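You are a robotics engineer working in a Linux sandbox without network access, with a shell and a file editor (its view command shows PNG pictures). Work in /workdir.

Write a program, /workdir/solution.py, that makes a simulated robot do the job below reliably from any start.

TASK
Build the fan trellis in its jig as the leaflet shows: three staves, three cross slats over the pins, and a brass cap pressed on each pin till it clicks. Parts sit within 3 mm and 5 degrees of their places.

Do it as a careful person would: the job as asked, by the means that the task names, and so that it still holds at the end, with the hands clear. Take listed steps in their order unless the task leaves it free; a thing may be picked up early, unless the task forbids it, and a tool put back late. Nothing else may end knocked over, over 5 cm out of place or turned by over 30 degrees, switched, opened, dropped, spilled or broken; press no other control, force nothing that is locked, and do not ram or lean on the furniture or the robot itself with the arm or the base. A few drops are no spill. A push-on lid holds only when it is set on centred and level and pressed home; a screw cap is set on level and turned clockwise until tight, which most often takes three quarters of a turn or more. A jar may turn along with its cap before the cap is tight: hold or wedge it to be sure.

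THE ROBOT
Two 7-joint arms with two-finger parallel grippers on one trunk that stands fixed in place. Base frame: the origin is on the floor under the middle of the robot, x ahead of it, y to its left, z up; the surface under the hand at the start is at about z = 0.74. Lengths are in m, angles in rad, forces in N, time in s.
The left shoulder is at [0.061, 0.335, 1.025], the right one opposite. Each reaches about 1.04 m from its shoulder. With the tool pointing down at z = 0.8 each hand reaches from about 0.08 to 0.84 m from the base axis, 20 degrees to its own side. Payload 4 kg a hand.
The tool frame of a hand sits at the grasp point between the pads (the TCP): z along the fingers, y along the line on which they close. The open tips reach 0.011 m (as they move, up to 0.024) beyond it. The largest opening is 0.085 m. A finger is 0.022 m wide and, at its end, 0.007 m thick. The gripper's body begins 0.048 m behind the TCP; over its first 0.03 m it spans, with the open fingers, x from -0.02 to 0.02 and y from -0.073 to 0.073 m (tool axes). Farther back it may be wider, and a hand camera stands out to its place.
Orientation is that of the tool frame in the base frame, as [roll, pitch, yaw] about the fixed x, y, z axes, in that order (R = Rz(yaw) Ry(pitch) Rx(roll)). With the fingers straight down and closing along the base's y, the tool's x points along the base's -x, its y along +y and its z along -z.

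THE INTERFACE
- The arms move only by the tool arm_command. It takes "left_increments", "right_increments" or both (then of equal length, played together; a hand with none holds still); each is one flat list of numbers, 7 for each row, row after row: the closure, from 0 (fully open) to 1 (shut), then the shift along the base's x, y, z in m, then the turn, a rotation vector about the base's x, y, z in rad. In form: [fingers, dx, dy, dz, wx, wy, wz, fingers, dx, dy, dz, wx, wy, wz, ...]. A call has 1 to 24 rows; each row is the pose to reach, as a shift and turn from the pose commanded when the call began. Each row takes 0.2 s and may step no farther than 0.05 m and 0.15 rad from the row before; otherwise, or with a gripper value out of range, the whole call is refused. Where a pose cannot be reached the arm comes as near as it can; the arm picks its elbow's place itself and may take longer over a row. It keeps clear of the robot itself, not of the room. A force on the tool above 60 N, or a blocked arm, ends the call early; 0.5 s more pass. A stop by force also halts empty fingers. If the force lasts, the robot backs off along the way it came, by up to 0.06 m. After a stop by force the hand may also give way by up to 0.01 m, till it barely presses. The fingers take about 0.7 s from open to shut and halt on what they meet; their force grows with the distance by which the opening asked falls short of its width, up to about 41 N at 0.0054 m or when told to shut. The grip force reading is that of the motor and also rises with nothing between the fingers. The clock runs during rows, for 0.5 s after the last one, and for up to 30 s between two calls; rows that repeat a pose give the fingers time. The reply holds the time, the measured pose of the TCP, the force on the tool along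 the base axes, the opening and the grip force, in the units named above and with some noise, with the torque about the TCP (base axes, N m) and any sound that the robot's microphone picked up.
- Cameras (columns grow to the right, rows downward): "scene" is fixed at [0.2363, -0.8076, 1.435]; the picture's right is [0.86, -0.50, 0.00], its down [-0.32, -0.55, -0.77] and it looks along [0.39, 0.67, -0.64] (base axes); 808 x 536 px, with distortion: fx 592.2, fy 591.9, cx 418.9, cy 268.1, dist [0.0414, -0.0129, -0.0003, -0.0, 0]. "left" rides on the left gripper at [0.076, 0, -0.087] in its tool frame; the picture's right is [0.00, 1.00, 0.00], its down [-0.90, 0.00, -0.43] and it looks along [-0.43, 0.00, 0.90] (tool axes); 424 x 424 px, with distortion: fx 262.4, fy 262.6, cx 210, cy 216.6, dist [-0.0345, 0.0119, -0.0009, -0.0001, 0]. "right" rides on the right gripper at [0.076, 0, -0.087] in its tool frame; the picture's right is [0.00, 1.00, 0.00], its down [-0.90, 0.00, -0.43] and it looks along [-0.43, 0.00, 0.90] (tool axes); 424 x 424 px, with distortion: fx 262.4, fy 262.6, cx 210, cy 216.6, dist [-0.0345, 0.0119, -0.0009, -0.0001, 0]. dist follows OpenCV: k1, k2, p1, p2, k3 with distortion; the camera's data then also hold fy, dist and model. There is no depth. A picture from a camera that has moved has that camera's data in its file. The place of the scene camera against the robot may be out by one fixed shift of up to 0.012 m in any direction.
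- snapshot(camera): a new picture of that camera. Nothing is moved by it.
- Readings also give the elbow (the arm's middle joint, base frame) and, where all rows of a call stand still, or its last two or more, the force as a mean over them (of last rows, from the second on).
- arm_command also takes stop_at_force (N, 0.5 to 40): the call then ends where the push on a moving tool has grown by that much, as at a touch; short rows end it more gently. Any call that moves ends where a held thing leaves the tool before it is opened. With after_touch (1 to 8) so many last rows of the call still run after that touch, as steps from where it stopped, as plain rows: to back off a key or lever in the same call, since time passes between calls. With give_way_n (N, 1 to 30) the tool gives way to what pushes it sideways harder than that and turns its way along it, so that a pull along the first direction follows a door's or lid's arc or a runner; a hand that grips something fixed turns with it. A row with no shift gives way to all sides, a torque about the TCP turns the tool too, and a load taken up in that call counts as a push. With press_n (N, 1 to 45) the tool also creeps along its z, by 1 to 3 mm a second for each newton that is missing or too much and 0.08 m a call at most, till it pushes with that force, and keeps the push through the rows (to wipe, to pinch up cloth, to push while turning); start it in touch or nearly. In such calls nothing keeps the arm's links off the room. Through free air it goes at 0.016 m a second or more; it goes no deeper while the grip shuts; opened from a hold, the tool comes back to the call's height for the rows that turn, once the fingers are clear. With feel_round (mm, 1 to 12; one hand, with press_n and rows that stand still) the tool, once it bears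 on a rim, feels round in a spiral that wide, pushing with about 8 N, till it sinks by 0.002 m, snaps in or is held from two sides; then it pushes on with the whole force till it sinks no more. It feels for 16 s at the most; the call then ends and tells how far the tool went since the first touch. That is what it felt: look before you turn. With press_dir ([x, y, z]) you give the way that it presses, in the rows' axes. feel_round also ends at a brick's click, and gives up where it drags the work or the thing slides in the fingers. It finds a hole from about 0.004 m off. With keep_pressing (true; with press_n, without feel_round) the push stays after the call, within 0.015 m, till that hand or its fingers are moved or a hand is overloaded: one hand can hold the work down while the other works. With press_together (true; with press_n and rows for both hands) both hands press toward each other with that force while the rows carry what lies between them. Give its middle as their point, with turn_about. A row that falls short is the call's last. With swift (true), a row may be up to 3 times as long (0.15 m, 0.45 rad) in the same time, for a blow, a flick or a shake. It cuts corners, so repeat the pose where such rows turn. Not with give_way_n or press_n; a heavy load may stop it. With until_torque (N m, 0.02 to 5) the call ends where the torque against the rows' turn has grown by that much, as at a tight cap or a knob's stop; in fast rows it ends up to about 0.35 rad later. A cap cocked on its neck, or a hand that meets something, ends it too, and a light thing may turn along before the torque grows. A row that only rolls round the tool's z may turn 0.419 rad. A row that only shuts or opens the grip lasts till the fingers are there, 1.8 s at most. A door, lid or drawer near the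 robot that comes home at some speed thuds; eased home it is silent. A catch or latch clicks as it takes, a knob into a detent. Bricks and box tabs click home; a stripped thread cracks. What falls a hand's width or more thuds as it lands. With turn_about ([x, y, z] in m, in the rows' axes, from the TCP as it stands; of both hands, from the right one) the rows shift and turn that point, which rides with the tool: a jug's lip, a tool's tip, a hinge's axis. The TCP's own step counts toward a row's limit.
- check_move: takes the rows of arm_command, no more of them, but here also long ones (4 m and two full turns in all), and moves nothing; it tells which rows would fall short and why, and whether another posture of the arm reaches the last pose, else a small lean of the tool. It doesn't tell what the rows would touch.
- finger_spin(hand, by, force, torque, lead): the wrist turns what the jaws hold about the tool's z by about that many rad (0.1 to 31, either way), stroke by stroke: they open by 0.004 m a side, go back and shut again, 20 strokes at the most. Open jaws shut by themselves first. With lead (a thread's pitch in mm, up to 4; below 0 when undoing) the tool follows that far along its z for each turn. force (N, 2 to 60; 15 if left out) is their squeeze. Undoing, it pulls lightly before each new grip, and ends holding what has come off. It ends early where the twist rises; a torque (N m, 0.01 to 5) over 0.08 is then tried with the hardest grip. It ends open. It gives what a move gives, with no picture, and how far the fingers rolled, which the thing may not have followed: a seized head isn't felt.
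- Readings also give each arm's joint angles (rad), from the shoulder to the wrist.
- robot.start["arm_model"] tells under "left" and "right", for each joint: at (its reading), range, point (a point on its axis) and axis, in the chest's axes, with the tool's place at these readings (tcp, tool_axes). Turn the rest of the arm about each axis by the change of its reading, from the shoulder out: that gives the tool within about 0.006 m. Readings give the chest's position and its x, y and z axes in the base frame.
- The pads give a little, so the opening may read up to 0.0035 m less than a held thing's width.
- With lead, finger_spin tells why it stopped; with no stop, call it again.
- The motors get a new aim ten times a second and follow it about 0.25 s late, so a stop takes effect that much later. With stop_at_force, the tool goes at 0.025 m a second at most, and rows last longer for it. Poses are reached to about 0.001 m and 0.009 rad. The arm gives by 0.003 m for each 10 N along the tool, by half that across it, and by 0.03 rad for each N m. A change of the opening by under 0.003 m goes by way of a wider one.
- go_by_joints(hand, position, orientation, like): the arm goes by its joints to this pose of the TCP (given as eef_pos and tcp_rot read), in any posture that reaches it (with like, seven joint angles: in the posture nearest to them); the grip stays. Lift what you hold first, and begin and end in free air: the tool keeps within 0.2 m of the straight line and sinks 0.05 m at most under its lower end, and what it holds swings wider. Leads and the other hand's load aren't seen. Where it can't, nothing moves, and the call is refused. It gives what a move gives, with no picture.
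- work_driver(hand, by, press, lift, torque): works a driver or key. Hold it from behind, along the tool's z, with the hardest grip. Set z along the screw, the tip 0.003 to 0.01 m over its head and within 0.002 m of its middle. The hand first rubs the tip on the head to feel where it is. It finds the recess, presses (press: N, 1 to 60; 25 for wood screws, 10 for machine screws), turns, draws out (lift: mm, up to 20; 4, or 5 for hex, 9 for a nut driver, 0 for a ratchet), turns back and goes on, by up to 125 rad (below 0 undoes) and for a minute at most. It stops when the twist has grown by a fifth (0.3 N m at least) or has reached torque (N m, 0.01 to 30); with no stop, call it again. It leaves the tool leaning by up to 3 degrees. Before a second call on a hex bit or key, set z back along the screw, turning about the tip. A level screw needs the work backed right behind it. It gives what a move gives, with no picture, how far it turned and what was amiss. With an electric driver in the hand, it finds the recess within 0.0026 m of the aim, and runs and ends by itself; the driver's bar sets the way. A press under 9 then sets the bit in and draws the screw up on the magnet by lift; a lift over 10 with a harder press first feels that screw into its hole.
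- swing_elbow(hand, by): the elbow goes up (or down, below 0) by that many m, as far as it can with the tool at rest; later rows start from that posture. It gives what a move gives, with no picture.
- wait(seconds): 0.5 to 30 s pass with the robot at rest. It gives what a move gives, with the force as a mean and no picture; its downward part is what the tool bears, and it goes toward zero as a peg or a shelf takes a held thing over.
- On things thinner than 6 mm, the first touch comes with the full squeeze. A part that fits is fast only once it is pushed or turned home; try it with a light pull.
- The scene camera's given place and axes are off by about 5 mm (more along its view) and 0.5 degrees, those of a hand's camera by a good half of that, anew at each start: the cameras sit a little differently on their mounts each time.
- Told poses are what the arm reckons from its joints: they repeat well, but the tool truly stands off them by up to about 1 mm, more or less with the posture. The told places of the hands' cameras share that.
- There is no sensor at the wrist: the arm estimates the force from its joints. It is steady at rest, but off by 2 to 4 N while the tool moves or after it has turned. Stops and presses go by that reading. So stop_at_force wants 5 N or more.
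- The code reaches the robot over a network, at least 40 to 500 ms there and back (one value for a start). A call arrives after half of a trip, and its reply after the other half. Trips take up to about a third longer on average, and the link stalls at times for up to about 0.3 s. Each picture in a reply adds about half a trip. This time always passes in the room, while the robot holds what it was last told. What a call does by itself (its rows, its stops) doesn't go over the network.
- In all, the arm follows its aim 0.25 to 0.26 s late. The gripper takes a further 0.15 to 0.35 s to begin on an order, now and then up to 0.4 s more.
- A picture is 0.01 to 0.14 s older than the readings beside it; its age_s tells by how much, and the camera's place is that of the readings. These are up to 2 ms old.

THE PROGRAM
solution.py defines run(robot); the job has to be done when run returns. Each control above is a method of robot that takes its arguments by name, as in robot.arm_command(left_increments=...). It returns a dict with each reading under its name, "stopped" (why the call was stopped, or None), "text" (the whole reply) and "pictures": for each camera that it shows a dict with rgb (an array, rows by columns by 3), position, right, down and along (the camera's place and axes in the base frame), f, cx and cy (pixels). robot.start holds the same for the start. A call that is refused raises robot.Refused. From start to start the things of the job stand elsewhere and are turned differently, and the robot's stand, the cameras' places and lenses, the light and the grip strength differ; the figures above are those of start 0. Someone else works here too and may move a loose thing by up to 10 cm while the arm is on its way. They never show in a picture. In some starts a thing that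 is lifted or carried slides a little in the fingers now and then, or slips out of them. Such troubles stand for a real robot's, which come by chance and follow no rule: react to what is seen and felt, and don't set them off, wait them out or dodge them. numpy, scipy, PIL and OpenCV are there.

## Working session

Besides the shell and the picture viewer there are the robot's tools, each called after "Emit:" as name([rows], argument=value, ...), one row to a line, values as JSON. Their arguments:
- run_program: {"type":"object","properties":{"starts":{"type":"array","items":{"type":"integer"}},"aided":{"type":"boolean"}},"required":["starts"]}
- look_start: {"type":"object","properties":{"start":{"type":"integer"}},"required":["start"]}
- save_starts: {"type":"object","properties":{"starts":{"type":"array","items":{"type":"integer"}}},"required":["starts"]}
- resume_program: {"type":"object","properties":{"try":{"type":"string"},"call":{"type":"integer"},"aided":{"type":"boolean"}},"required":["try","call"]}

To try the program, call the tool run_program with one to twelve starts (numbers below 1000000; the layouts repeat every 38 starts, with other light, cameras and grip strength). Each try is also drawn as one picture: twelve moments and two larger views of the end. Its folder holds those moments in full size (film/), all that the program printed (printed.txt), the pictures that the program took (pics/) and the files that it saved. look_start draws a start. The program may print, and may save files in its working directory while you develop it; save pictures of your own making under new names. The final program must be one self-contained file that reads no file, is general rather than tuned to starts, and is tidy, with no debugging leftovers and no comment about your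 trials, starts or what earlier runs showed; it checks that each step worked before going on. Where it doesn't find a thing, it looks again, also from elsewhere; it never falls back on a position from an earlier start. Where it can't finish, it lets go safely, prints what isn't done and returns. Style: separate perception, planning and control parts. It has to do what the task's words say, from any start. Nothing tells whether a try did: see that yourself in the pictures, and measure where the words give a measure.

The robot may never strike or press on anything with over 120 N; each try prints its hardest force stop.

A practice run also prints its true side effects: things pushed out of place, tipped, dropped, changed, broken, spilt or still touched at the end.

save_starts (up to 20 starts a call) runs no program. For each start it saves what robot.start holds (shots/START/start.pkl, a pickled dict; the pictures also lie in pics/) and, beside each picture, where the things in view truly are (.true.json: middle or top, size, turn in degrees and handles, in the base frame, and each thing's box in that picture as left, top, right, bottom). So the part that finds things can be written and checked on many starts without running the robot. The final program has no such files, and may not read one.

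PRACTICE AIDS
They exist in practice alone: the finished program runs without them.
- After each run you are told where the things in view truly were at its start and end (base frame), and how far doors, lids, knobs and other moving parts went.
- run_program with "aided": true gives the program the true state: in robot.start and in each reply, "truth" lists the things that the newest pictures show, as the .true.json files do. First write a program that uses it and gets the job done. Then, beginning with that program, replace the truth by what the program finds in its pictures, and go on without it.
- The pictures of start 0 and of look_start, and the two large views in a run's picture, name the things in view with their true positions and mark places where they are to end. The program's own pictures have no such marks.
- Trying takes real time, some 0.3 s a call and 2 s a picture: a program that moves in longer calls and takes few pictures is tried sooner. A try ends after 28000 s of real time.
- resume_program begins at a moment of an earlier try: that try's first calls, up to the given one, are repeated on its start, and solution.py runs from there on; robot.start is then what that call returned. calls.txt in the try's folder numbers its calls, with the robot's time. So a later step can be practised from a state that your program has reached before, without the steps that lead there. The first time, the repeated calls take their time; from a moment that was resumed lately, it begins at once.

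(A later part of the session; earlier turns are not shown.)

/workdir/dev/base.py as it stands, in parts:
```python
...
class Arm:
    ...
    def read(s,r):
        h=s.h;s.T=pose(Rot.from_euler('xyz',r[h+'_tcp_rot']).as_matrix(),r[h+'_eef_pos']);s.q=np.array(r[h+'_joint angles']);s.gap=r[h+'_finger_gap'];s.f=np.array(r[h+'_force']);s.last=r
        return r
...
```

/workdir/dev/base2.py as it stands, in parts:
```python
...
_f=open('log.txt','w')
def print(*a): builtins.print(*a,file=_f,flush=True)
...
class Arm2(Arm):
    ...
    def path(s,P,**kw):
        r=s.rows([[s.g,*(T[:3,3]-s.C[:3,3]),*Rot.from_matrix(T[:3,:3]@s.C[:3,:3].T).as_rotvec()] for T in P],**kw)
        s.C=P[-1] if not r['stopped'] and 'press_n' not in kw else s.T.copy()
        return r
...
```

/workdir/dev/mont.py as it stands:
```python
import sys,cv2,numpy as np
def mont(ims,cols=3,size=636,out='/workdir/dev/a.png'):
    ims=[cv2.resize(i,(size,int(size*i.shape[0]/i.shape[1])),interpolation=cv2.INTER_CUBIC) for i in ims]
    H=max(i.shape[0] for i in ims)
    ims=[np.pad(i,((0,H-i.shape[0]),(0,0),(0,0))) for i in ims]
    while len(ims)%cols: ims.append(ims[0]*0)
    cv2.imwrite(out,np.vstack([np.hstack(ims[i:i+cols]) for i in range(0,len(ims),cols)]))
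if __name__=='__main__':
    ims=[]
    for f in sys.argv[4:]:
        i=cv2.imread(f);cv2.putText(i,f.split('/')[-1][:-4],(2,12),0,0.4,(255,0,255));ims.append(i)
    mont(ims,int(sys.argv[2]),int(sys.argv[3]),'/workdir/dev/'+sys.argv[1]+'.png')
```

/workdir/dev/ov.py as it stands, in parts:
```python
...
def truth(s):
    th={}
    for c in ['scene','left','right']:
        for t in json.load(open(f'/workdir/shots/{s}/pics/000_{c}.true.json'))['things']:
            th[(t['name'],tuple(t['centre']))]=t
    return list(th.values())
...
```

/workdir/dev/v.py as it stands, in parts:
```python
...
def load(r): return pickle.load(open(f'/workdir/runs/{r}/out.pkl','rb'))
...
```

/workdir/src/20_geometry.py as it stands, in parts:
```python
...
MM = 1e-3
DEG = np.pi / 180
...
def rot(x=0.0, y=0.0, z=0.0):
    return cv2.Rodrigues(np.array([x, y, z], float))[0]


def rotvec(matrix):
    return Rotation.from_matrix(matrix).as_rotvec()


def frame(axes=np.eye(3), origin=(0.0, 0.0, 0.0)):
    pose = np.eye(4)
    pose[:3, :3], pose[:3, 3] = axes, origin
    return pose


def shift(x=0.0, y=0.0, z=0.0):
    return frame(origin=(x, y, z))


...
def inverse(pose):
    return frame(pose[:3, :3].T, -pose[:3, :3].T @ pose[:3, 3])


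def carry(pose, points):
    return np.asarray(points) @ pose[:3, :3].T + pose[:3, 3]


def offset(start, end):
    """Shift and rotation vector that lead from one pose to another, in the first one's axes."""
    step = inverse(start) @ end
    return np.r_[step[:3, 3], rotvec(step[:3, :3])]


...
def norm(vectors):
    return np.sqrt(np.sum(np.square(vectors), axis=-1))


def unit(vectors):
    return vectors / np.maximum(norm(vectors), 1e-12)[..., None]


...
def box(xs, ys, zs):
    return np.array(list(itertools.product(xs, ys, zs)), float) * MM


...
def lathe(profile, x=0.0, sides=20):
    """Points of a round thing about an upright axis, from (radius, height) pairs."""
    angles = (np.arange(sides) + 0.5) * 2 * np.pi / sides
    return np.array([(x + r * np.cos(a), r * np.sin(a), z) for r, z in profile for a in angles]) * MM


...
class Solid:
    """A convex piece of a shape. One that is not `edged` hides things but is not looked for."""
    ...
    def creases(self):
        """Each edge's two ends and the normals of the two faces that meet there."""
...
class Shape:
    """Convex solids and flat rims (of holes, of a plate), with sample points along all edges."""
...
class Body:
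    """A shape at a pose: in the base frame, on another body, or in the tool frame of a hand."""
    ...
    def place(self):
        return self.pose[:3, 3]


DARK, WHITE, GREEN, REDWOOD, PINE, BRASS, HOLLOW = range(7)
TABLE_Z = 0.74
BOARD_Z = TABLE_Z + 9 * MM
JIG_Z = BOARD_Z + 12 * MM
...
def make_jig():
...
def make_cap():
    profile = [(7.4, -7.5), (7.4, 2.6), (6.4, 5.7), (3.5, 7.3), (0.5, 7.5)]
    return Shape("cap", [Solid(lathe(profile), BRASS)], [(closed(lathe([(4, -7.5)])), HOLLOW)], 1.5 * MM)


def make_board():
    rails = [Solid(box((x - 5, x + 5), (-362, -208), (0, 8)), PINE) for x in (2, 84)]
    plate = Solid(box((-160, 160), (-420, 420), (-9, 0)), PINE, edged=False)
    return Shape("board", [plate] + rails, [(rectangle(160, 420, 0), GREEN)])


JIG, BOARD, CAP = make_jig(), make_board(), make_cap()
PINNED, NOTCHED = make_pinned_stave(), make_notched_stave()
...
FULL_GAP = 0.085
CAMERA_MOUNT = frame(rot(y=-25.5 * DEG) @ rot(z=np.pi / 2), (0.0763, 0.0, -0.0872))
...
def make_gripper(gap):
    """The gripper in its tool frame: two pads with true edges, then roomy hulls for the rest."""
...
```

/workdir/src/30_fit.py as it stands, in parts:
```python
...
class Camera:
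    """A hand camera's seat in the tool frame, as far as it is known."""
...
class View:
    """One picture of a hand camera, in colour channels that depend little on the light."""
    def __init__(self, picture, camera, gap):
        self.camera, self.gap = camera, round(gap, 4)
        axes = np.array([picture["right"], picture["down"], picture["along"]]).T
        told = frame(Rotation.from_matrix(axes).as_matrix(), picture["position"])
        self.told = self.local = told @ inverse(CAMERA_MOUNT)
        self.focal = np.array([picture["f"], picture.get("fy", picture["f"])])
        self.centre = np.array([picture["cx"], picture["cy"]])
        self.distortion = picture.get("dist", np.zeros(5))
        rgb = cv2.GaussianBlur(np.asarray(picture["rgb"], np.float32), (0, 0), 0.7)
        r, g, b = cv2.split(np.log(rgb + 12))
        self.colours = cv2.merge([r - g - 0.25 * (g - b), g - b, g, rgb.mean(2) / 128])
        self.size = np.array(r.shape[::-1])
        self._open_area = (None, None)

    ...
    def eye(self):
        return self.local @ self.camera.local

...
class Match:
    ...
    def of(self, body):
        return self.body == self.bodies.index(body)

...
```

```bash
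cd /workdir; cat > src/50_plan.py <<'E'
# ==================================================================================================
# PLANNING
# ==================================================================================================

def pointing_down(heading, lean=0.0):
    """Tool axes with the camera towards `heading` and the fingers leaning that way by `lean`."""
    return rot(z=heading) @ rot(x=np.pi) @ rot(y=lean)


class Chain:
    """One arm's seven joints."""

    EASY = np.array([0, 0.7, 0, 1.3, 0, 1.1, 0])
    SWIVEL = 2

    def __init__(self, model, chest):
        self.at, self.limits = np.array(model["at"]), np.array(model["range"])
        axes, points = unit(np.array(model["axis"])) @ chest[:3, :3].T, carry(chest, model["point"])
        self.lines = np.stack([np.c_[axes, np.zeros(7)], np.c_[points, np.ones(7)]], -1)
        self.twists = np.zeros((7, 4, 4))
        self.twists[:, :3, :3], self.twists[:, :3, 3] = np.cross(np.eye(3), axes[:, None]), np.cross(points, axes)
        self.tool = chest @ frame_of(model["tool_axes"], model["tcp"])
        self.shoulder, self.side = points[1], np.sign(points[1, 1])
        self.stretch = norm(points[3] - points[1]) + norm(points[5] - points[3])
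        self.hand_length = norm(self.tool[:3, 3] - points[5])

    def forward(self, joints):
        """The tool's pose and its Jacobian."""
        angles = (joints - self.at)[:, None, None]
        steps = np.eye(4) + np.sin(angles) * self.twists + (1 - np.cos(angles)) * (self.twists @ self.twists)
        links = np.array(list(itertools.accumulate(steps, np.matmul)))
        tool = links[-1] @ self.tool
        axes, points = (links @ self.lines)[:, :3].transpose(2, 0, 1)
        return tool, np.vstack([np.cross(axes, tool[:3, 3] - points).T, axes.T])

    def track(self, pose, joints, fixed=()):
        """The joints nearest to the given ones that reach a pose, or None."""
        for _ in range(30):
            tool, jacobian = self.forward(joints)
            error = np.r_[pose[:3, 3] - tool[:3, 3], rotvec(pose[:3, :3] @ tool[:3, :3].T)]
            if np.abs(error).max() < 5e-4:
                return joints
            jacobian[:, list(fixed)] = 0
            step = jacobian.T @ np.linalg.solve(jacobian @ jacobian.T + 1e-4 * np.eye(6), error)
            joints = joints + step * min(1, 0.5 / np.abs(step).max())
        return None

    def allows(self, joints, margin):
        return joints is not None and np.all((joints > self.limits[:, 0] + margin) & (joints < self.limits[:, 1] - margin))

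    def posture(self, pose):
        """The joints that reach a pose with the elbow up, or None."""
        joints = self.track(pose, self.EASY, [self.SWIVEL])
        if joints is not None:
            joints = (joints + np.pi) % (2 * np.pi) - np.pi
        return joints if self.allows(joints, 0.13) else None

    def azimuth(self, place):
        return np.arctan2(place[..., 1] - self.shoulder[1], place[..., 0] - self.shoulder[0])

    def strain(self, poses):
        """A quick cost of tool poses, for a stretched arm and a wound-up wrist."""
        wrist = poses[..., :3, 3] - self.hand_length * poses[..., :3, 2]
        spare = self.stretch - norm(wrist - self.shoulder)
        heading = np.arctan2(poses[..., 0, 1], -poses[..., 1, 1])
        winding = np.arccos(np.cos(heading - self.azimuth(wrist))) / np.pi
        cost = np.square(np.maximum(1.2 - spare / 0.09, 0)) + 0.7 * winding ** 2 + 3 * winding ** 16
        return np.where((spare > 0.014) & (spare < 0.46), cost, np.inf)


@lru_cache(maxsize=None)
def hand_points(gap):
    """Points all over the gripper, its camera and the wrist, in the tool frame."""
    solids = make_gripper(gap).solids + [Solid(lathe([(50, -82), (55, -350)], sides=8), DARK),
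                                         Solid(box((30, 100), (-48, 48), (-190, -72)), DARK)]
    points = []
    for solid in solids:
        spacing = 2.5 * MM if solid.points[:, 2].max() > 0 else 15 * MM
        points += [np.linspace(a, b, int(norm(b - a) / spacing) + 2) for a, b, _, _ in solid.creases()]
    return np.unique(np.vstack(points).round(5), axis=0)


class Room:
    """The solids that a hand and its load have to keep clear of."""

    ENOUGH = 12 * MM
    NEAREST_X = 0.19
    # Heights are known better than places, so room above a level face counts several times.
    ABOVE = 4

    def __init__(self, bodies):
        self.planes, spans = [], []
        for body in bodies:
            for solid in body.shape.solids:
                planes, corners = solid.planes @ inverse(body.pose), carry(body.pose, solid.points)
                self.planes.append(planes * np.where(planes[:, 2:3] > 0.98, self.ABOVE, 1))
                spans.append((corners.min(0) - self.ENOUGH, corners.max(0) + self.ENOUGH))
        self.lows, self.highs = np.array(spans).transpose(1, 0, 2)
        tops = [carry(b.pose, b.shape.corners)[:, 2].max() for b in bodies if b.shape is not BACKDROP]
        self.travel_z = max(tops + [JIG_Z + 30 * MM]) + 18 * MM

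    def clearance(self, points):
        least = min(self.ENOUGH, self.ABOVE * (points[:, 2].min() - TABLE_Z), points[:, 0].min() - self.NEAREST_X)
        for index in np.flatnonzero(np.all((self.highs > points.min(0)) & (self.lows < points.max(0)), 1)):
            near, planes = points[np.all((points > self.lows[index]) & (points < self.highs[index]), 1)], self.planes[index]
            if len(near):
                least = min(least, (near @ planes[:, :3].T + planes[:, 3]).max(1).min())
        return least


def glide(start, end, step=0.045, long_way=False):
    """Poses a row apart from start to end; the turn is about the upright as far as it can be."""
    change = end[:3, :3] @ start[:3, :3].T
    twist = np.arctan2(change[1, 0] - change[0, 1], change[0, 0] + change[1, 1])
    tilt = rotvec(rot(z=-twist) @ change)
    twist -= np.copysign(2 * np.pi, twist) * long_way
    way = end[:3, 3] - start[:3, 3]
    count = int(max(norm(way) / step, np.hypot(twist, norm(tilt)) / 0.135)) + 1
    return [frame(rot(z=twist * t) @ rot(*tilt * t) @ start[:3, :3], start[:3, 3] + way * t)
            for t in np.arange(1, count + 1) / count]


def at_hub(chain, pose):
    """The pose moved to where the arm can turn its hand freely, with the wrist wound as before."""
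    hub = np.array([0.5, 0.25 * chain.side, TABLE_Z + 0.19])
    axes = rot(z=chain.azimuth(hub) - chain.azimuth(pose[:3, 3] - chain.hand_length / 2 * pose[:3, 2])) @ pose[:3, :3]
    return frame(axes, hub + chain.hand_length / 2 * axes[:, 2] * (1, 1, 0))


def plan_route(chain, joints, start, goal, points, room):
    """Poses that lead up, across and down to a goal within the joints' ranges, or None."""
    def lack(pose):
        return max(0, room.travel_z - carry(pose, points)[:, 2].min())

    def across(first, last, hub, long_way):
        if not hub:
            return glide(first, last, long_way=long_way)
        inward, outward = at_hub(chain, first), at_hub(chain, last)
        return glide(first, inward) + glide(inward, outward, long_way=long_way) + glide(outward, last)

    def passable(poses):
        now = joints
        margin = min(0.05, 0.5 * np.abs(joints[:, None] - chain.limits).min())
        for pose in poses:
            before, now = now, chain.track(pose, now)
            if not chain.allows(now, margin) or np.abs(now - before).max() > 0.6:
                return False
        return chain.allows(now, 0.09) and abs(now[chain.SWIVEL]) < 1.3

    for hub, long_way in itertools.product((False, True), repeat=2):
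        first, last = (shift(z=lack(pose)) @ pose for pose in (start, goal))
        extra = shift(z=max(lack(pose) for pose in across(first, last, hub, long_way)))
        first, last = extra @ first, extra @ last
        cruise = across(first, last, hub, long_way)
        rise = glide(start, first, 0.02) + [first] if first[2, 3] > start[2, 3] + 1 * MM else [first]
        poses = rise + cruise + [last] + glide(last, goal, 0.02)
        if all(room.clearance(carry(pose, points)) > 0 for pose in cruise) and passable(poses):
            return poses
    return None


def viewing(target, distance, heading, lean, above_middle=0.15):
    """The tool pose from which the camera shows a target a little above its picture's middle."""
    axes = pointing_down(heading, lean)
    return frame(axes, target - axes @ carry(CAMERA_MOUNT, distance * unit(np.array([0, -above_middle, 1]))))


def plan_overviews(chain, places, room):
    """For each place on the table a pose that looks down on it from high up, if there is one."""
    poses = []
    for x, y in places:
        target = np.array([x, y, TABLE_Z])
        options = (viewing(target, distance, chain.azimuth(target) * share, lean, 0.3)
                   for lean in (0.35, 0.55, 0.15) for share in (0.3, 1) for distance in (0.35, 0.3))
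        poses += itertools.islice((pose for pose in options if np.isfinite(chain.strain(pose))
                                   and chain.posture(pose) is not None
                                   and room.clearance(carry(pose, hand_points(FULL_GAP))) > 0), 1)
    return poses


def plan_view(chain, start, target, distance, earlier, room):
    """A handy pose that shows a target from another side than the earlier views did, or None."""
    options = [viewing(target, distance * farther, heading, lean) for farther in (1, 1.3)
               for heading in np.arange(0, 360, 20) * DEG for lean in (-0.15, 0.1, 0.35, 0.65, 0.9)]
    poses = np.array(options)
    eyes = (poses @ CAMERA_MOUNT)[:, :3, 3]
    sights = unit(eyes - target)
    turning = np.arccos(np.clip((np.einsum("nij,ij->n", poses[:, :3, :3], start[:3, :3]) - 1) / 2, -1, 1))
    costs = (chain.strain(poses) + 0.5 * turning + 4 * (np.arccos(sights[:, 2]) - 0.4) ** 2
             + 4 * norm(eyes - target) / distance)
    for view in earlier:
        apart = np.arccos(np.clip(sights @ unit(view.eye[:3, 3] - target), -1, 1))
        costs += 8 * np.maximum(0.6 - apart, 0)
    for index in np.argsort(costs)[:np.isfinite(costs).sum()]:
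        points = carry(poses[index], hand_points(FULL_GAP))
        if points[:, 2].min() > room.travel_z and room.clearance(points) > 0 and chain.posture(poses[index]) is not None:
            return poses[index]
    return None


E
cat > src/60_arm.py <<'E'
# ==================================================================================================
# CONTROL
# ==================================================================================================

class Setback(Exception):
    """A step did not work out; the job looks round again and takes it up anew."""


class Arm:
    """One arm with its gripper and camera. `aim` is the pose that it was last told to take."""

    ROWS_PER_CALL = 22

    def __init__(self, robot, hand):
        self.robot, self.hand = robot, hand
        chest = frame_of(robot.start["chest axes"], robot.start["chest position"])
        self.chain = Chain(robot.start["arm_model"][hand], chest)
        self.camera = Camera(hand)
        self.opening, self.load, self.parked = FULL_GAP, None, False
        self._read(robot.start)
        self.aim = self.pose

    def _read(self, reply):
        axes = Rotation.from_euler("xyz", reply[f"{self.hand}_tcp_rot"]).as_matrix()
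        self.pose = frame(axes, reply[f"{self.hand}_eef_pos"])
        self.joints = np.array(reply[f"{self.hand}_joint angles"])
        self.force = np.array(reply[f"{self.hand}_force"])
        self.gap = reply[f"{self.hand}_finger_gap"]
        self.heard = str(reply.get("heard") or "")

    @property
    def lag(self):
        """How far the tool is held off its aim; the arm is springy, so this tells of a push."""
        return self.pose[:3, 3] - self.aim[:3, 3]

    def _command(self, control, goal, **arguments):
        try:
            reply = control(**arguments)
        except self.robot.Refused as refusal:
            raise Setback(f"a move of the {self.hand} arm was refused: {refusal}") from refusal
        self._read(reply)
        self.aim = self.pose if reply["stopped"] else goal
        if reply["stopped"]:
            raise Setback(f"the {self.hand} arm was stopped: {reply['stopped']}")

    def follow(self, poses, **options):
        closure = float(np.clip(1 - self.opening / FULL_GAP, 0, 1))
        for first in range(0, len(poses), self.ROWS_PER_CALL):
            batch = poses[first:first + self.ROWS_PER_CALL]
            rows = [[closure, *(pose[:3, 3] - self.aim[:3, 3]), *rotvec(pose[:3, :3] @ self.aim[:3, :3].T)]
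                    for pose in batch]
            options[f"{self.hand}_increments"] = np.ravel(rows).tolist()
            self._command(self.robot.arm_command, batch[-1], **options)

    def slide(self, goal, step, **options):
        """Goes straight to a pose nearby, by `step` a row, and comes to rest."""
        self.follow(glide(self.aim, goal, step) + [goal], **options)

    def set_fingers(self, opening):
        self.opening = opening
        self.follow([self.aim])

    def swing_to(self, goal):
        """Goes by the joints to a pose in free air, which also brings the elbow up."""
        joints = self.chain.posture(goal)
        if joints is None:
            raise Setback(f"the {self.hand} arm has no posture for a pose")
        self._command(self.robot.go_by_joints, goal, hand=self.hand, position=goal[:3, 3].tolist(), like=joints.tolist(),
                      orientation=Rotation.from_matrix(goal[:3, :3]).as_euler("xyz").tolist())

    def travel(self, goal, room):
        """Goes to a pose over all that lies about."""
        points = hand_points(round(max(self.opening, self.gap), 2))
        if self.load:
            points = np.vstack([points, carry(self.load.local, self.load.shape.corners)])

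        def go(pose):
            route = plan_route(self.chain, self.joints, self.aim, pose, points, room)
            if route:
                self.follow(route + [pose])
            return bool(route)

        self.parked = False
        if not go(goal):
            if not go(at_hub(self.chain, self.aim)):
                self.slide(shift(z=0.06) @ self.aim, 0.02)
                self.slide(at_hub(self.chain, self.aim), 0.03)
            self.swing_to(at_hub(self.chain, goal))
            if not go(goal):
                raise Setback(f"the {self.hand} arm finds no way to its goal")
        miss = offset(goal, self.pose)
        if norm(miss[:3]) > 4 * MM or norm(miss[3:]) > 2 * DEG:
            self.aim = self.pose
            raise Setback(f"the {self.hand} arm fell short of its goal")

    def look(self):
        view = View(self.robot.snapshot(camera=self.hand)["pictures"][self.hand], self.camera, self.gap)
        self.aim = view.told
        return view


E
python3 - <<'E'
import re
p='/workdir/src/20_geometry.py';s=open(p).read()
s=s.replace('''def shift(x=0.0''','''def frame_of(axes, origin):
    """The pose with these three axes, which may be rounded."""
    return frame(Rotation.from_matrix(np.array(axes, float).T).as_matrix(), origin)


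def shift(x=0.0''',1)
s=s.replace('''JIG, BOARD, CAP = make_jig(), make_board(), make_cap()''','''def make_backdrop():
    """The room behind the board that is left to the leaning leaflet and to what stands beside it."""
    slope = np.vstack([box((166, 500), (-700, 700), (-9,)), box((368, 500), (-700, 700), (275,))])
    corners = [box((200, 500), (side * 430, side * 700), (-9, 200)) for side in (-1, 1)]
    return Shape("backdrop", [Solid(points, WHITE) for points in [slope] + corners], spacing=0.1)


JIG, BOARD, BACKDROP, CAP = make_jig(), make_board(), make_backdrop(), make_cap()''')
open(p,'w').write(s)
p='/workdir/src/30_fit.py';s=open(p).read()
s=s.replace('''        axes = np.array([picture["right"], picture["down"], picture["along"]]).T
        told = frame(Rotation.from_matrix(axes).as_matrix(), picture["position"])
''','''        told = frame_of([picture["right"], picture["down"], picture["along"]], picture["position"])
''')
open(p,'w').write(s)
E
cat > dev/t5.py <<'E'
exec(open('/workdir/dev/v.py').read())
d=pickle.load(open('shots/0/start.pkl','rb'))
room=Room([Body(BOARD,shift(.66,0,BOARD_Z)),Body(BACKDROP,shift(.66,0,BOARD_Z))])
print(len(hand_points(0.03)))
for h in ('left','right'):
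    c=Chain(d['arm_model'][h],frame_of(d['chest axes'],d['chest position']))
    print(c.stretch,c.hand_length)
    park=frame(pointing_down(0),(0.40,0.55*c.side,0.92));q=c.posture(park);print(q)
    t=time.time()
    P=plan_overviews(c,[(x,y*c.side) for x,y in [(0.45,0.45),(0.72,0.45),(0.72,0.13),(0.45,0.13)]],room);print(time.time()-t)
    cur=park
    for p in P+[park]:
        t=time.time();r=plan_route(c,q,cur,p,hand_points(FULL_GAP),room);t=time.time()-t
        for x in r:q=c.track(x,q)
        cur=p
        print(p[:3,3],p[:3,2],(p@CAMERA_MOUNT)[:3,3],c.posture(p),q,len(r),t)
E
python3 dev/t5.py
```

```text
906
0.7351241560335217 0.3095001453957655
[-0.58  0.37  0.    1.84 -0.    0.93  0.58]
0.01920008659362793
[0.39 0.44 0.99] [ 0.15  0.01 -0.99] [0.45 0.45 1.09] [-0.38  0.06  0.    1.99 -0.05  0.94  0.32] [-0.44  0.06 -0.06  1.99 -0.05  0.94  0.31] 6 0.0022978782653808594
[0.61 0.44 0.98] [ 0.34  0.02 -0.94] [0.65 0.45 1.08] [-0.24  0.43  0.    1.6  -0.09  0.76  0.25] [-0.31  0.44 -0.1   1.6  -0.03  0.76  0.19] 8 0.0032339096069335938
[0.61 0.14 0.98] [ 0.34 -0.03 -0.94] [0.65 0.14 1.08] [ 0.38  0.48  0.    1.52  0.14  0.81 -0.37] [ 0.34  0.48 -0.07  1.52  0.18  0.81 -0.41] 10 0.0044438838958740234
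[0.35 0.18 0.98] [ 0.3  -0.16 -0.94] [0.39 0.16 1.08] [ 0.46 -0.09  0.    2.26 -0.02  0.62  0.04] [ 0.2  -0.08 -0.23  2.25 -0.06  0.62  0.09] 9 0.003722667694091797
[0.4  0.55 0.92] [ 0. -0. -1.] [0.48 0.55 1.01] [-0.58  0.37  0.    1.84 -0.    0.93  0.58] [-0.34  0.38  0.32  1.85 -0.14  0.94  0.72] 12 0.00514984130859375
0.7352801850940283 0.3094019715515723
[-0.58  0.37  0.    1.84  0.    0.93  0.58]
0.008781671524047852
[ 0.39 -0.44  0.99] [ 0.15 -0.01 -0.99] [ 0.45 -0.45  1.09] [-0.38  0.06  0.    1.99 -0.05  0.94  0.32] [-0.44  0.06 -0.06  1.99 -0.05  0.94  0.31] 6 0.002215147018432617
[ 0.61 -0.44  0.98] [ 0.34 -0.02 -0.94] [ 0.65 -0.45  1.08] [-0.24  0.43  0.    1.6  -0.09  0.76  0.25] [-0.31  0.44 -0.1   1.6  -0.03  0.76  0.19] 8 0.0034918785095214844
[ 0.61 -0.14  0.98] [ 0.34  0.03 -0.94] [ 0.65 -0.14  1.08] [ 0.38  0.48  0.    1.52  0.14  0.81 -0.37] [ 0.34  0.48 -0.07  1.52  0.18  0.81 -0.41] 10 0.004159450531005859
[ 0.35 -0.18  0.98] [ 0.3   0.16 -0.94] [ 0.39 -0.16  1.08] [ 0.46 -0.09  0.    2.26 -0.02  0.62  0.04] [ 0.2  -0.08 -0.23  2.25 -0.06  0.62  0.09] 9 0.0036106109619140625
[ 0.4  -0.55  0.92] [ 0. -0. -1.] [ 0.48 -0.55  1.01] [-0.58  0.37  0.    1.84  0.    0.93  0.58] [-0.34  0.38  0.32  1.85 -0.14  0.94  0.72] 12 0.005549192428588867
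```

```bash
cd /workdir; cat > dev/wrap.py <<'E'
"""Development only: records every call for offline replay; the program never sees the truth."""
import pickle,time,sys,traceback
class Logged:
    def __init__(s,robot):
        s._r=robot;s.Refused=robot.Refused;s._f=open('calls.pkl','wb');s.start=dict(robot.start)
        s._log('start',{},dict(s.start));s.start.pop('truth',None);s.t=0;s.n=0
    def _log(s,*a): pickle.dump(a,s._f);s._f.flush()
    def __getattr__(s,name):
        def call(**kw):
            s.n+=1
            try: r=getattr(s._r,name)(**kw)
            except s.Refused as e: s._log(name,kw,str(e));raise
            s._log(name,kw,r);s.t=r.get('time',s.t);return {k:v for k,v in r.items() if k!='truth'}
        return call
def wrap(run,G):
    def run2(robot):
        r=Logged(robot)
        G['print']=lambda *a:print(f'[{r.n} {r.t:.0f}s]',*a)
        try: run(r)
        except Exception: print(traceback.format_exc()[-700:])
    return run2
def calls(path):
    out=[]
    with open(path,'rb') as f:
        while True:
            try: out.append(pickle.load(f))
            except EOFError: return out
E
cat > dev/exp1.py <<'E'
def run(robot):
    tr=robot._r.start['truth']
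    L,R=arms=[Arm(robot,h) for h in ('left','right')]
    park=lambda a:frame(pointing_down(0),(0.40,0.55*a.chain.side,0.92))
    b=[t for t in tr if 'board' in t['name']][0]['centre'];j=[t for t in tr if 'jig' in t['name']][0]['centre']
    room=Room([Body(BOARD,shift(*b[:2],BOARD_Z)),Body(BACKDROP,shift(*b[:2],BOARD_Z))])
    for a in arms:a.swing_to(park(a))
    for a in arms:
        for p in plan_overviews(a.chain,[(x,y*a.chain.side) for x,y in [(0.43,0.45),(0.72,0.45),(0.72,0.13),(0.43,0.13)]],room):
            a.travel(p,room);a.look()
        T=[(j,0.24,3)]+([(t['centre'],0.22,2) for t in tr if 'stave' in t['name']] if a is L else
            [(t['centre'],0.18,2) for t in sorted(tr,key=lambda t:-t['tilt']) if 'cap' in t['name']][:3]+[(t['centre'],0.18,2) for t in tr if 'short' in t['name']])
        for c,d,n in T:
            V=[]
            for i in range(n):
                p=plan_view(a.chain,a.aim,np.array(c),d,V,room)
                if p is None:print('noview',c);break
                a.travel(p,room);V.append(a.look())
        a.travel(park(a),room)
    print('end')
E
cat > dev/mk.sh <<'E'
#!/bin/bash
# mk.sh clean | dev [extra]
cd /workdir
cat src/*.py $2 > solution.py
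if [ "$1" != clean ]; then echo "
import sys;sys.path.insert(0,'/workdir/dev');import wrap as _w;run=_w.wrap(run,globals())" >> solution.py; fi
E
chmod +x dev/mk.sh; dev/mk.sh dev dev/exp1.py; df -h /workdir | tail -1
```

```text
/dev/vda        252G  1.7G   80G   3% /
```

Emit:
run_program(starts=[40,42,45,46,55,58,59,60,64,68,72,74], aided=true)

```text
start 40: the program ran to its end; ended at 132 s after 63 calls; force stops 0; side effects: none; picture: runs/006_start40/film.png
truly, at the start (base frame, m): white trellis jig middle [0.579, 0.111, 0.759], turned 6.0 degrees; pinned stave middle [0.66, 0.265, 0.764], turned 0.0 degrees; pinned stave middle [0.615, 0.469, 0.763], turned -43.0 degrees; notched stave middle [0.66, 0.325, 0.757], turned 0.0 degrees; short cross slat middle [0.703, -0.19, 0.761], turned -90.0 degrees; medium cross slat middle [0.703, -0.245, 0.761], turned -90.0 degrees; long cross slat middle [0.703, -0.3, 0.761], turned -90.0 degrees; brass dome cap middle [0.424, -0.188, 0.747], turned 167.0 degrees; brass dome cap middle [0.522, -0.292, 0.756], turned 180.0 degrees; brass dome cap middle [0.809, -0.391, 0.747], turned -41.0 degrees; brass dome cap middle [0.417, -0.268, 0.747], turned 143.0 degrees; brass dome cap middle [0.555, -0.205, 0.756], turned -100.0 degrees; brass dome cap middle [0.445, -0.136, 0.747], turned -151.0 degrees; trellis kit board middle [0.66, 0.04, 0.748], turned -90.0 degrees
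truly, at the end (base frame, m): white trellis jig middle [0.579, 0.111, 0.759], turned 6.0 degrees; pinned stave middle [0.66, 0.265, 0.764], turned 0.0 degrees; pinned stave middle [0.615, 0.469, 0.763], turned -43.0 degrees; notched stave middle [0.66, 0.325, 0.757], turned 0.0 degrees; short cross slat middle [0.703, -0.19, 0.761], turned -90.0 degrees; medium cross slat middle [0.703, -0.245, 0.761], turned -90.0 degrees; long cross slat middle [0.703, -0.3, 0.761], turned -90.0 degrees; brass dome cap middle [0.424, -0.188, 0.747], turned 167.0 degrees; brass dome cap middle [0.809, -0.391, 0.747], turned -41.0 degrees; brass dome cap middle [0.417, -0.268, 0.747], turned 143.0 degrees; brass dome cap middle [0.445, -0.136, 0.747], turned -151.0 degrees
[63 131s] end

start 42: the program ran to its end; ended at 136 s after 64 calls; force stops 0; side effects: none; picture: runs/006_start42/film.png
truly, at the start (base frame, m): white trellis jig middle [0.59, 0.03, 0.759], turned -34.0 degrees; pinned stave middle [0.616, 0.424, 0.764], turned 4.0 degrees; pinned stave middle [0.66, 0.385, 0.764], turned 0.0 degrees; notched stave middle [0.66, 0.325, 0.757], turned 0.0 degrees; short cross slat middle [0.703, -0.19, 0.761], turned -90.0 degrees; medium cross slat middle [0.703, -0.245, 0.761], turned -90.0 degrees; long cross slat middle [0.703, -0.3, 0.761], turned -90.0 degrees; brass dome cap middle [0.46, -0.324, 0.747], turned 97.0 degrees; brass dome cap middle [0.543, -0.342, 0.756], turned 173.0 degrees; brass dome cap middle [0.532, -0.194, 0.756], turned 144.0 degrees; brass dome cap middle [0.522, -0.408, 0.747], turned 134.0 degrees; brass dome cap middle [0.737, -0.369, 0.756], turned -99.0 degrees; brass dome cap middle [0.33, -0.113,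 0.747], turned -13.0 degrees; trellis kit board middle [0.66, 0.04, 0.748], turned -90.0 degrees
truly, at the end (base frame, m): white trellis jig middle [0.59, 0.03, 0.759], turned -34.0 degrees; pinned stave middle [0.616, 0.424, 0.764], turned 4.0 degrees; pinned stave middle [0.66, 0.385, 0.764], turned 0.0 degrees; notched stave middle [0.66, 0.325, 0.757], turned 0.0 degrees; short cross slat middle [0.703, -0.19, 0.761], turned -90.0 degrees; medium cross slat middle [0.703, -0.245, 0.761], turned -90.0 degrees; long cross slat middle [0.703, -0.3, 0.761], turned -90.0 degrees; brass dome cap middle [0.46, -0.324, 0.747], turned 97.0 degrees; brass dome cap middle [0.543, -0.342, 0.756], turned 173.0 degrees; brass dome cap middle [0.522, -0.408, 0.747], turned 134.0 degrees; brass dome cap middle [0.737, -0.369, 0.756], turned -99.0 degrees; brass dome cap middle [0.33, -0.113, 0.747], turned -13.0 degrees
[64 136s] end

start 45: the program ran to its end; ended at 136 s after 65 calls; force stops 0; side effects: none; picture: runs/006_start45/film.png
truly, at the start (base frame, m): white trellis jig middle [0.537, 0.098, 0.759], turned -4.0 degrees; pinned stave middle [0.761, 0.093, 0.764], turned -90.0 degrees; pinned stave middle [0.632, 0.464, 0.764], turned -21.0 degrees; notched stave middle [0.649, 0.345, 0.757], turned -13.0 degrees; short cross slat middle [0.703, -0.19, 0.761], turned -90.0 degrees; medium cross slat middle [0.703, -0.245, 0.761], turned -90.0 degrees; long cross slat middle [0.703, -0.3, 0.761], turned -90.0 degrees; brass dome cap middle [0.461, -0.158, 0.747], turned -90.0 degrees; brass dome cap middle [0.562, -0.169, 0.756], turned -52.0 degrees; brass dome cap middle [0.519, -0.32, 0.756], turned -69.0 degrees; brass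 dome cap middle [0.673, -0.397, 0.747], turned -10.0 degrees; brass dome cap middle [0.478, -0.304, 0.747], turned -83.0 degrees; brass dome cap middle [0.615, -0.42, 0.747], turned 52.0 degrees; trellis kit board middle [0.66, 0.04, 0.748], turned -90.0 degrees
truly, at the end (base frame, m): white trellis jig middle [0.537, 0.098, 0.759], turned -4.0 degrees; pinned stave middle [0.761, 0.093, 0.764], turned -90.0 degrees; pinned stave middle [0.632, 0.464, 0.764], turned -21.0 degrees; notched stave middle [0.649, 0.345, 0.757], turned -13.0 degrees; short cross slat middle [0.703, -0.19, 0.761], turned -90.0 degrees; medium cross slat middle [0.703, -0.245, 0.761], turned -90.0 degrees; long cross slat middle [0.703, -0.3, 0.761], turned -90.0 degrees; brass dome cap middle [0.461, -0.158, 0.747], turned -90.0 degrees; brass dome cap middle [0.562, -0.169, 0.756], turned -52.0 degrees; brass dome cap middle [0.519, -0.32, 0.756], turned -69.0 degrees; brass dome cap middle [0.673, -0.397, 0.747], turned -10.0 degrees; brass dome cap middle [0.478, -0.304, 0.747], turned -83.0 degrees; brass dome cap middle [0.615, -0.42, 0.747], turned 52.0 degrees
[65 136s] end

start 46: the program ran to its end; ended at 153 s after 65 calls; force stops 0; side effects: none; picture: runs/006_start46/film.png
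truly, at the start (base frame, m): white trellis jig middle [0.525, -0.034, 0.759], turned -1.0 degrees; pinned stave middle [0.549, 0.463, 0.755], turned 9.0 degrees; pinned stave middle [0.66, 0.335, 0.764], turned 0.0 degrees; notched stave middle [0.66, 0.275, 0.757], turned 0.0 degrees; short cross slat middle [0.703, -0.24, 0.761], turned -90.0 degrees; medium cross slat middle [0.703, -0.295, 0.761], turned -90.0 degrees; long cross slat middle [0.703, -0.35, 0.761], turned -90.0 degrees; brass dome cap middle [0.652, -0.499, 0.747], turned 176.0 degrees; brass dome cap middle [0.789, -0.075, 0.756], turned 161.0 degrees; brass dome cap middle [0.773, -0.384, 0.756], turned -49.0 degrees; brass dome cap middle [0.596, -0.243, 0.756], turned 40.0 degrees; brass dome cap middle [0.544, -0.317, 0.756], turned -141.0 degrees; brass dome cap middle [0.615, -0.493, 0.747], turned 13.0 degrees; trellis kit board middle [0.66, -0.01, 0.748], turned -90.0 degrees
truly, at the end (base frame, m): white trellis jig middle [0.525, -0.034, 0.759], turned -1.0 degrees; pinned stave middle [0.549, 0.463, 0.755], turned 9.0 degrees; pinned stave middle [0.66, 0.335, 0.764], turned 0.0 degrees; notched stave middle [0.66, 0.275, 0.757], turned 0.0 degrees; short cross slat middle [0.703, -0.24, 0.761], turned -90.0 degrees; medium cross slat middle [0.703, -0.295, 0.761], turned -90.0 degrees; long cross slat middle [0.703, -0.35, 0.761], turned -90.0 degrees; brass dome cap middle [0.652, -0.499, 0.747], turned 176.0 degrees; brass dome cap middle [0.789, -0.075, 0.756], turned 161.0 degrees; brass dome cap middle [0.773, -0.384, 0.756], turned -49.0 degrees; brass dome cap middle [0.544, -0.317, 0.756], turned -141.0 degrees; brass dome cap middle [0.615, -0.493, 0.747], turned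 13.0 degrees
[65 153s] end

start 55: the program ran to its end; ended at 123 s after 62 calls; force stops 0; side effects: none; picture: runs/006_start55/film.png
truly, at the start (base frame, m): white trellis jig middle [0.55, 0.027, 0.759], turned -13.0 degrees; pinned stave middle [0.71, 0.215, 0.764], turned 0.0 degrees; pinned stave middle [0.69, 0.424, 0.763], turned 23.0 degrees; notched stave middle [0.594, 0.303, 0.757], turned 8.0 degrees; short cross slat middle [0.753, -0.24, 0.761], turned -90.0 degrees; medium cross slat middle [0.753, -0.295, 0.761], turned -90.0 degrees; long cross slat middle [0.753, -0.35, 0.761], turned -90.0 degrees; brass dome cap middle [0.829, -0.393, 0.756], turned -110.0 degrees; brass dome cap middle [0.62, -0.442, 0.747], turned 179.0 degrees; brass dome cap middle [0.717, -0.162, 0.756], turned -57.0 degrees; brass dome cap middle [0.71, -0.419, 0.756], turned 133.0 degrees; brass dome cap middle [0.606, -0.388, 0.756], turned 29.0 degrees; brass dome cap middle [0.623, -0.227, 0.756], turned -157.0 degrees; trellis kit board middle [0.71, -0.01, 0.748], turned -90.0 degrees
truly, at the end (base frame, m): white trellis jig middle [0.55, 0.027, 0.759], turned -13.0 degrees; pinned stave middle [0.71, 0.215, 0.764], turned 0.0 degrees; pinned stave middle [0.69, 0.424, 0.763], turned 23.0 degrees; notched stave middle [0.594, 0.303, 0.757], turned 8.0 degrees; short cross slat middle [0.753, -0.24, 0.761], turned -90.0 degrees; medium cross slat middle [0.753, -0.295, 0.761], turned -90.0 degrees; long cross slat middle [0.753, -0.35, 0.761], turned -90.0 degrees; brass dome cap middle [0.829, -0.393, 0.756], turned -110.0 degrees; brass dome cap middle [0.62, -0.442, 0.747], turned 179.0 degrees; brass dome cap middle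 [0.717, -0.162, 0.756], turned -57.0 degrees; brass dome cap middle [0.71, -0.419, 0.756], turned 133.0 degrees; brass dome cap middle [0.606, -0.388, 0.756], turned 29.0 degrees; brass dome cap middle [0.623, -0.227, 0.756], turned -157.0 degrees
[62 123s] end

start 58: the program ran to its end; ended at 120 s after 61 calls; force stops 0; side effects: none; picture: runs/006_start58/film.png
truly, at the start (base frame, m): white trellis jig middle [0.657, 0.009, 0.759], turned 89.0 degrees; pinned stave middle [0.575, 0.243, 0.764], turned -5.0 degrees; pinned stave middle [0.601, 0.444, 0.764], turned 145.0 degrees; notched stave middle [0.66, 0.325, 0.757], turned 0.0 degrees; short cross slat middle [0.703, -0.19, 0.761], turned -90.0 degrees; medium cross slat middle [0.703, -0.245, 0.761], turned -90.0 degrees; long cross slat middle [0.703, -0.3, 0.761], turned -90.0 degrees; brass dome cap middle [0.486, -0.056, 0.747], turned -53.0 degrees; brass dome cap middle [0.472, -0.361, 0.747], turned 14.0 degrees; brass dome cap middle [0.659, -0.344, 0.756], turned 115.0 degrees; brass dome cap middle [0.448, -0.085, 0.747], turned -165.0 degrees; brass dome cap middle [0.736, -0.353, 0.756], turned -44.0 degrees; brass dome cap middle [0.438, -0.256, 0.747], turned -154.0 degrees; trellis kit board middle [0.66, 0.04, 0.748], turned -90.0 degrees
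truly, at the end (base frame, m): white trellis jig middle [0.657, 0.009, 0.759], turned 89.0 degrees; pinned stave middle [0.575, 0.243, 0.764], turned -5.0 degrees; pinned stave middle [0.601, 0.444, 0.764], turned 145.0 degrees; notched stave middle [0.66, 0.325, 0.757], turned 0.0 degrees; short cross slat middle [0.703, -0.19, 0.761], turned -90.0 degrees; medium cross slat middle [0.703, -0.245, 0.761], turned -90.0 degrees; long cross slat middle [0.703, -0.3, 0.761], turned -90.0 degrees; brass dome cap middle [0.486, -0.056, 0.747], turned -53.0 degrees; brass dome cap middle [0.472, -0.361, 0.747], turned 14.0 degrees; brass dome cap middle [0.659, -0.344, 0.756], turned 115.0 degrees; brass dome cap middle [0.448, -0.085, 0.747], turned -165.0 degrees; brass dome cap middle [0.736, -0.353, 0.756], turned -44.0 degrees; brass dome cap middle [0.438, -0.256, 0.747], turned -154.0 degrees
[61 120s] end

start 59: the program ran to its end; ended at 136 s after 68 calls; force stops 0; side effects: none; picture: runs/006_start59/film.png
truly, at the start (base frame, m): white trellis jig middle [0.603, 0.002, 0.759], turned 145.0 degrees; pinned stave middle [0.71, 0.215, 0.764], turned 0.0 degrees; pinned stave middle [0.729, 0.432, 0.762], turned -26.0 degrees; notched stave middle [0.71, 0.275, 0.757], turned 0.0 degrees; short cross slat middle [0.753, -0.24, 0.761], turned -90.0 degrees; medium cross slat middle [0.753, -0.295, 0.761], turned -90.0 degrees; long cross slat middle [0.753, -0.35, 0.761], turned -90.0 degrees; brass dome cap middle [0.759, -0.386, 0.756], turned -129.0 degrees; brass dome cap middle [0.845, -0.178, 0.756], turned -150.0 degrees; brass dome cap middle [0.796, -0.458, 0.747], turned -14.0 degrees; brass dome cap middle [0.571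, -0.248, 0.756], turned -27.0 degrees; brass dome cap middle [0.626, -0.372, 0.756], turned 11.0 degrees; brass dome cap middle [0.469, -0.352, 0.747], turned 85.0 degrees; trellis kit board middle [0.71, -0.01, 0.748], turned -90.0 degrees
truly, at the end (base frame, m): white trellis jig middle [0.603, 0.002, 0.759], turned 145.0 degrees; pinned stave middle [0.71, 0.215, 0.764], turned 0.0 degrees; pinned stave middle [0.729, 0.432, 0.762], turned -26.0 degrees; notched stave middle [0.71, 0.275, 0.757], turned 0.0 degrees; short cross slat middle [0.753, -0.24, 0.761], turned -90.0 degrees; medium cross slat middle [0.753, -0.295, 0.761], turned -90.0 degrees; long cross slat middle [0.753, -0.35, 0.761], turned -90.0 degrees; brass dome cap middle [0.759, -0.386, 0.756], turned -129.0 degrees; brass dome cap middle [0.845, -0.178, 0.756], turned -150.0 degrees; brass dome cap middle [0.796, -0.458, 0.747], turned -14.0 degrees; brass dome cap middle [0.571, -0.248, 0.756], turned -27.0 degrees; brass dome cap middle [0.626, -0.372, 0.756], turned 11.0 degrees; brass dome cap middle [0.469, -0.352, 0.747], turned 85.0 degrees
[68 136s] end

start 60: the program ran to its end; ended at 111 s after 61 calls; force stops 0; side effects: none; picture: runs/006_start60/film.png
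truly, at the start (base frame, m): white trellis jig middle [0.495, -0.071, 0.758], turned 8.0 degrees; pinned stave middle [0.609, 0.188, 0.764], turned -160.0 degrees; pinned stave middle [0.66, 0.285, 0.764], turned 0.0 degrees; notched stave middle [0.677, 0.327, 0.757], turned -5.0 degrees; short cross slat middle [0.703, -0.29, 0.761], turned -90.0 degrees; medium cross slat middle [0.703, -0.345, 0.761], turned -90.0 degrees; long cross slat middle [0.703, -0.4, 0.761], turned -90.0 degrees; brass dome cap middle [0.448, -0.442, 0.747], turned 162.0 degrees; brass dome cap middle [0.793, -0.213, 0.756], turned -111.0 degrees; brass dome cap middle [0.603, -0.275, 0.756], turned -41.0 degrees; brass dome cap middle [0.389, -0.243, 0.747], turned 107.0 degrees; brass dome cap middle [0.399, -0.286, 0.747], turned 48.0 degrees; brass dome cap middle [0.473, -0.363, 0.747], turned 175.0 degrees; trellis kit board middle [0.66, -0.06, 0.748], turned -90.0 degrees
truly, at the end (base frame, m): white trellis jig middle [0.495, -0.071, 0.758], turned 8.0 degrees; pinned stave middle [0.609, 0.188, 0.764], turned -160.0 degrees; pinned stave middle [0.66, 0.285, 0.764], turned 0.0 degrees; notched stave middle [0.677, 0.327, 0.757], turned -5.0 degrees; short cross slat middle [0.703, -0.29, 0.761], turned -90.0 degrees; medium cross slat middle [0.703, -0.345, 0.761], turned -90.0 degrees; long cross slat middle [0.703, -0.4, 0.761], turned -90.0 degrees; brass dome cap middle [0.448, -0.442, 0.747], turned 162.0 degrees; brass dome cap middle [0.603, -0.275, 0.756], turned -41.0 degrees; brass dome cap middle [0.389, -0.243, 0.747], turned 107.0 degrees; brass dome cap middle [0.399, -0.286, 0.747], turned 48.0 degrees; brass dome cap middle [0.473, -0.363, 0.747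], turned 175.0 degrees
[61 111s] end

start 64: the program ran to its end; ended at 121 s after 62 calls; force stops 0; side effects: none; picture: runs/006_start64/film.png
truly, at the start (base frame, m): white trellis jig middle [0.532, 0.14, 0.758], turned 167.0 degrees; pinned stave middle [0.71, 0.365, 0.764], turned 0.0 degrees; pinned stave middle [0.578, 0.414, 0.764], turned 5.0 degrees; notched stave middle [0.696, 0.561, 0.757], turned 13.0 degrees; short cross slat middle [0.752, -0.09, 0.761], turned -90.0 degrees; medium cross slat middle [0.752, -0.145, 0.761], turned -90.0 degrees; long cross slat middle [0.752, -0.2, 0.761], turned -90.0 degrees; brass dome cap middle [0.471, -0.217, 0.747], turned 94.0 degrees; brass dome cap middle [0.603, -0.147, 0.756], turned 119.0 degrees; brass dome cap middle [0.649, -0.076, 0.756], turned 172.0 degrees; brass dome cap middle [0.841, -0.1, 0.756], turned -92.0 degrees; brass dome cap middle [0.847, 0.01, 0.756], turned -81.0 degrees; brass dome cap middle [0.603, -0.254, 0.756], turned 121.0 degrees; trellis kit board middle [0.71, 0.14, 0.748], turned -90.0 degrees
truly, at the end (base frame, m): white trellis jig middle [0.532, 0.14, 0.758], turned 167.0 degrees; pinned stave middle [0.71, 0.365, 0.764], turned 0.0 degrees; pinned stave middle [0.578, 0.414, 0.764], turned 5.0 degrees; notched stave middle [0.696, 0.561, 0.757], turned 13.0 degrees; short cross slat middle [0.752, -0.09, 0.761], turned -90.0 degrees; medium cross slat middle [0.752, -0.145, 0.761], turned -90.0 degrees; long cross slat middle [0.752, -0.2, 0.761], turned -90.0 degrees; brass dome cap middle [0.471, -0.217, 0.747], turned 94.0 degrees; brass dome cap middle [0.603, -0.147, 0.756], turned 119.0 degrees; brass dome cap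 middle [0.649, -0.076, 0.756], turned 172.0 degrees; brass dome cap middle [0.603, -0.254, 0.756], turned 121.0 degrees
[62 121s] end

start 68: the program ran to its end; ended at 163 s after 68 calls; force stops 0; side effects: none; picture: runs/006_start68/film.png
truly, at the start (base frame, m): white trellis jig middle [0.578, 0.011, 0.759], turned 21.0 degrees; pinned stave middle [0.613, 0.366, 0.764], turned -178.0 degrees; pinned stave middle [0.716, 0.427, 0.764], turned -4.0 degrees; notched stave middle [0.66, 0.325, 0.757], turned 0.0 degrees; short cross slat middle [0.703, -0.19, 0.761], turned -90.0 degrees; medium cross slat middle [0.703, -0.245, 0.761], turned -90.0 degrees; long cross slat middle [0.703, -0.3, 0.761], turned -90.0 degrees; brass dome cap middle [0.47, -0.249, 0.747], turned -51.0 degrees; brass dome cap middle [0.507, -0.409, 0.748], turned -17.0 degrees; brass dome cap middle [0.474, -0.203, 0.747], turned -48.0 degrees; brass dome cap middle [0.632, -0.432, 0.747], turned -163.0 degrees; brass dome cap middle [0.527, -0.337, 0.756], turned 19.0 degrees; brass dome cap middle [0.405, -0.244, 0.747], turned 75.0 degrees; trellis kit board middle [0.66, 0.04, 0.748], turned -90.0 degrees
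truly, at the end (base frame, m): white trellis jig middle [0.578, 0.011, 0.759], turned 21.0 degrees; pinned stave middle [0.613, 0.366, 0.764], turned -178.0 degrees; pinned stave middle [0.716, 0.427, 0.764], turned -4.0 degrees; notched stave middle [0.66, 0.325, 0.757], turned 0.0 degrees; medium cross slat middle [0.703, -0.245, 0.761], turned -90.0 degrees; long cross slat middle [0.703, -0.3, 0.761], turned -90.0 degrees; brass dome cap middle [0.47, -0.249, 0.747], turned -51.0 degrees; brass dome cap middle [0.507, -0.409, 0.748], turned -17.0 degrees; brass dome cap middle [0.474, -0.203, 0.747], turned -48.0 degrees; brass dome cap middle [0.632, -0.432, 0.747], turned -163.0 degrees; brass dome cap middle [0.527, -0.337, 0.756], turned 19.0 degrees; brass dome cap middle [0.405, -0.244, 0.747], turned 75.0 degrees
[68 162s] end

start 72: the program ran to its end; ended at 121 s after 62 calls; force stops 0; side effects: none; picture: runs/006_start72/film.png
truly, at the start (base frame, m): white trellis jig middle [0.473, -0.148, 0.757], turned 0.0 degrees; pinned stave middle [0.614, 0.198, 0.764], turned 0.0 degrees; pinned stave middle [0.66, 0.285, 0.764], turned 0.0 degrees; notched stave middle [0.77, 0.229, 0.757], turned 0.0 degrees; short cross slat middle [0.703, -0.29, 0.761], turned -90.0 degrees; medium cross slat middle [0.703, -0.345, 0.761], turned -90.0 degrees; long cross slat middle [0.703, -0.4, 0.761], turned -90.0 degrees; brass dome cap middle [0.6, -0.31, 0.756], turned -173.0 degrees; brass dome cap middle [0.519, -0.442, 0.756], turned 145.0 degrees; brass dome cap middle [0.707, -0.234, 0.756], turned -78.0 degrees; brass dome cap middle [0.699, -0.477, 0.756], turned 58.0 degrees; brass dome cap middle [0.46, -0.483,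 0.747], turned -32.0 degrees; brass dome cap middle [0.591, -0.448, 0.756], turned -57.0 degrees; trellis kit board middle [0.66, -0.06, 0.748], turned -90.0 degrees
truly, at the end (base frame, m): white trellis jig middle [0.473, -0.148, 0.757], turned 0.0 degrees; pinned stave middle [0.614, 0.198, 0.764], turned 0.0 degrees; pinned stave middle [0.66, 0.285, 0.764], turned 0.0 degrees; notched stave middle [0.77, 0.229, 0.757], turned 0.0 degrees; short cross slat middle [0.703, -0.29, 0.761], turned -90.0 degrees; medium cross slat middle [0.703, -0.345, 0.761], turned -90.0 degrees; long cross slat middle [0.703, -0.4, 0.761], turned -90.0 degrees; brass dome cap middle [0.6, -0.31, 0.756], turned -173.0 degrees; brass dome cap middle [0.519, -0.442, 0.756], turned 145.0 degrees; brass dome cap middle [0.707, -0.234, 0.756], turned -78.0 degrees; brass dome cap middle [0.699, -0.477, 0.756], turned 58.0 degrees; brass dome cap middle [0.46, -0.483, 0.747], turned -32.0 degrees; brass dome cap middle [0.591, -0.448, 0.756], turned -57.0 degrees
[62 121s] end

start 74: the program ran to its end; ended at 148 s after 65 calls; force stops 0; side effects: none; picture: runs/006_start74/film.png
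truly, at the start (base frame, m): white trellis jig middle [0.535, -0.016, 0.758], turned 14.0 degrees; pinned stave middle [0.71, 0.165, 0.764], turned 0.0 degrees; pinned stave middle [0.71, 0.285, 0.764], turned 0.0 degrees; notched stave middle [0.71, 0.225, 0.757], turned 0.0 degrees; short cross slat middle [0.753, -0.29, 0.761], turned -90.0 degrees; medium cross slat middle [0.753, -0.345, 0.761], turned -90.0 degrees; long cross slat middle [0.753, -0.4, 0.761], turned -90.0 degrees; brass dome cap middle [0.687, -0.473, 0.756], turned 69.0 degrees; brass dome cap middle [0.511, -0.343, 0.747], turned 122.0 degrees; brass dome cap middle [0.83, -0.451, 0.756], turned 169.0 degrees; brass dome cap middle [0.497, -0.224, 0.747], turned -147.0 degrees; brass dome cap middle [0.465, -0.259, 0.747], turned 79.0 degrees; brass dome cap middle [0.54, -0.27, 0.747], turned 2.0 degrees; trellis kit board middle [0.71, -0.06, 0.748], turned -90.0 degrees
truly, at the end (base frame, m): white trellis jig middle [0.535, -0.016, 0.758], turned 14.0 degrees; pinned stave middle [0.71, 0.165, 0.764], turned 0.0 degrees; pinned stave middle [0.71, 0.285, 0.764], turned 0.0 degrees; notched stave middle [0.71, 0.225, 0.757], turned 0.0 degrees; short cross slat middle [0.753, -0.29, 0.761], turned -90.0 degrees; medium cross slat middle [0.753, -0.345, 0.761], turned -90.0 degrees; brass dome cap middle [0.511, -0.343, 0.747], turned 122.0 degrees; brass dome cap middle [0.497, -0.224, 0.747], turned -147.0 degrees; brass dome cap middle [0.465, -0.259, 0.747], turned 79.0 degrees; brass dome cap middle [0.54, -0.27, 0.747], turned 2.0 degrees
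[65 148s] end
```

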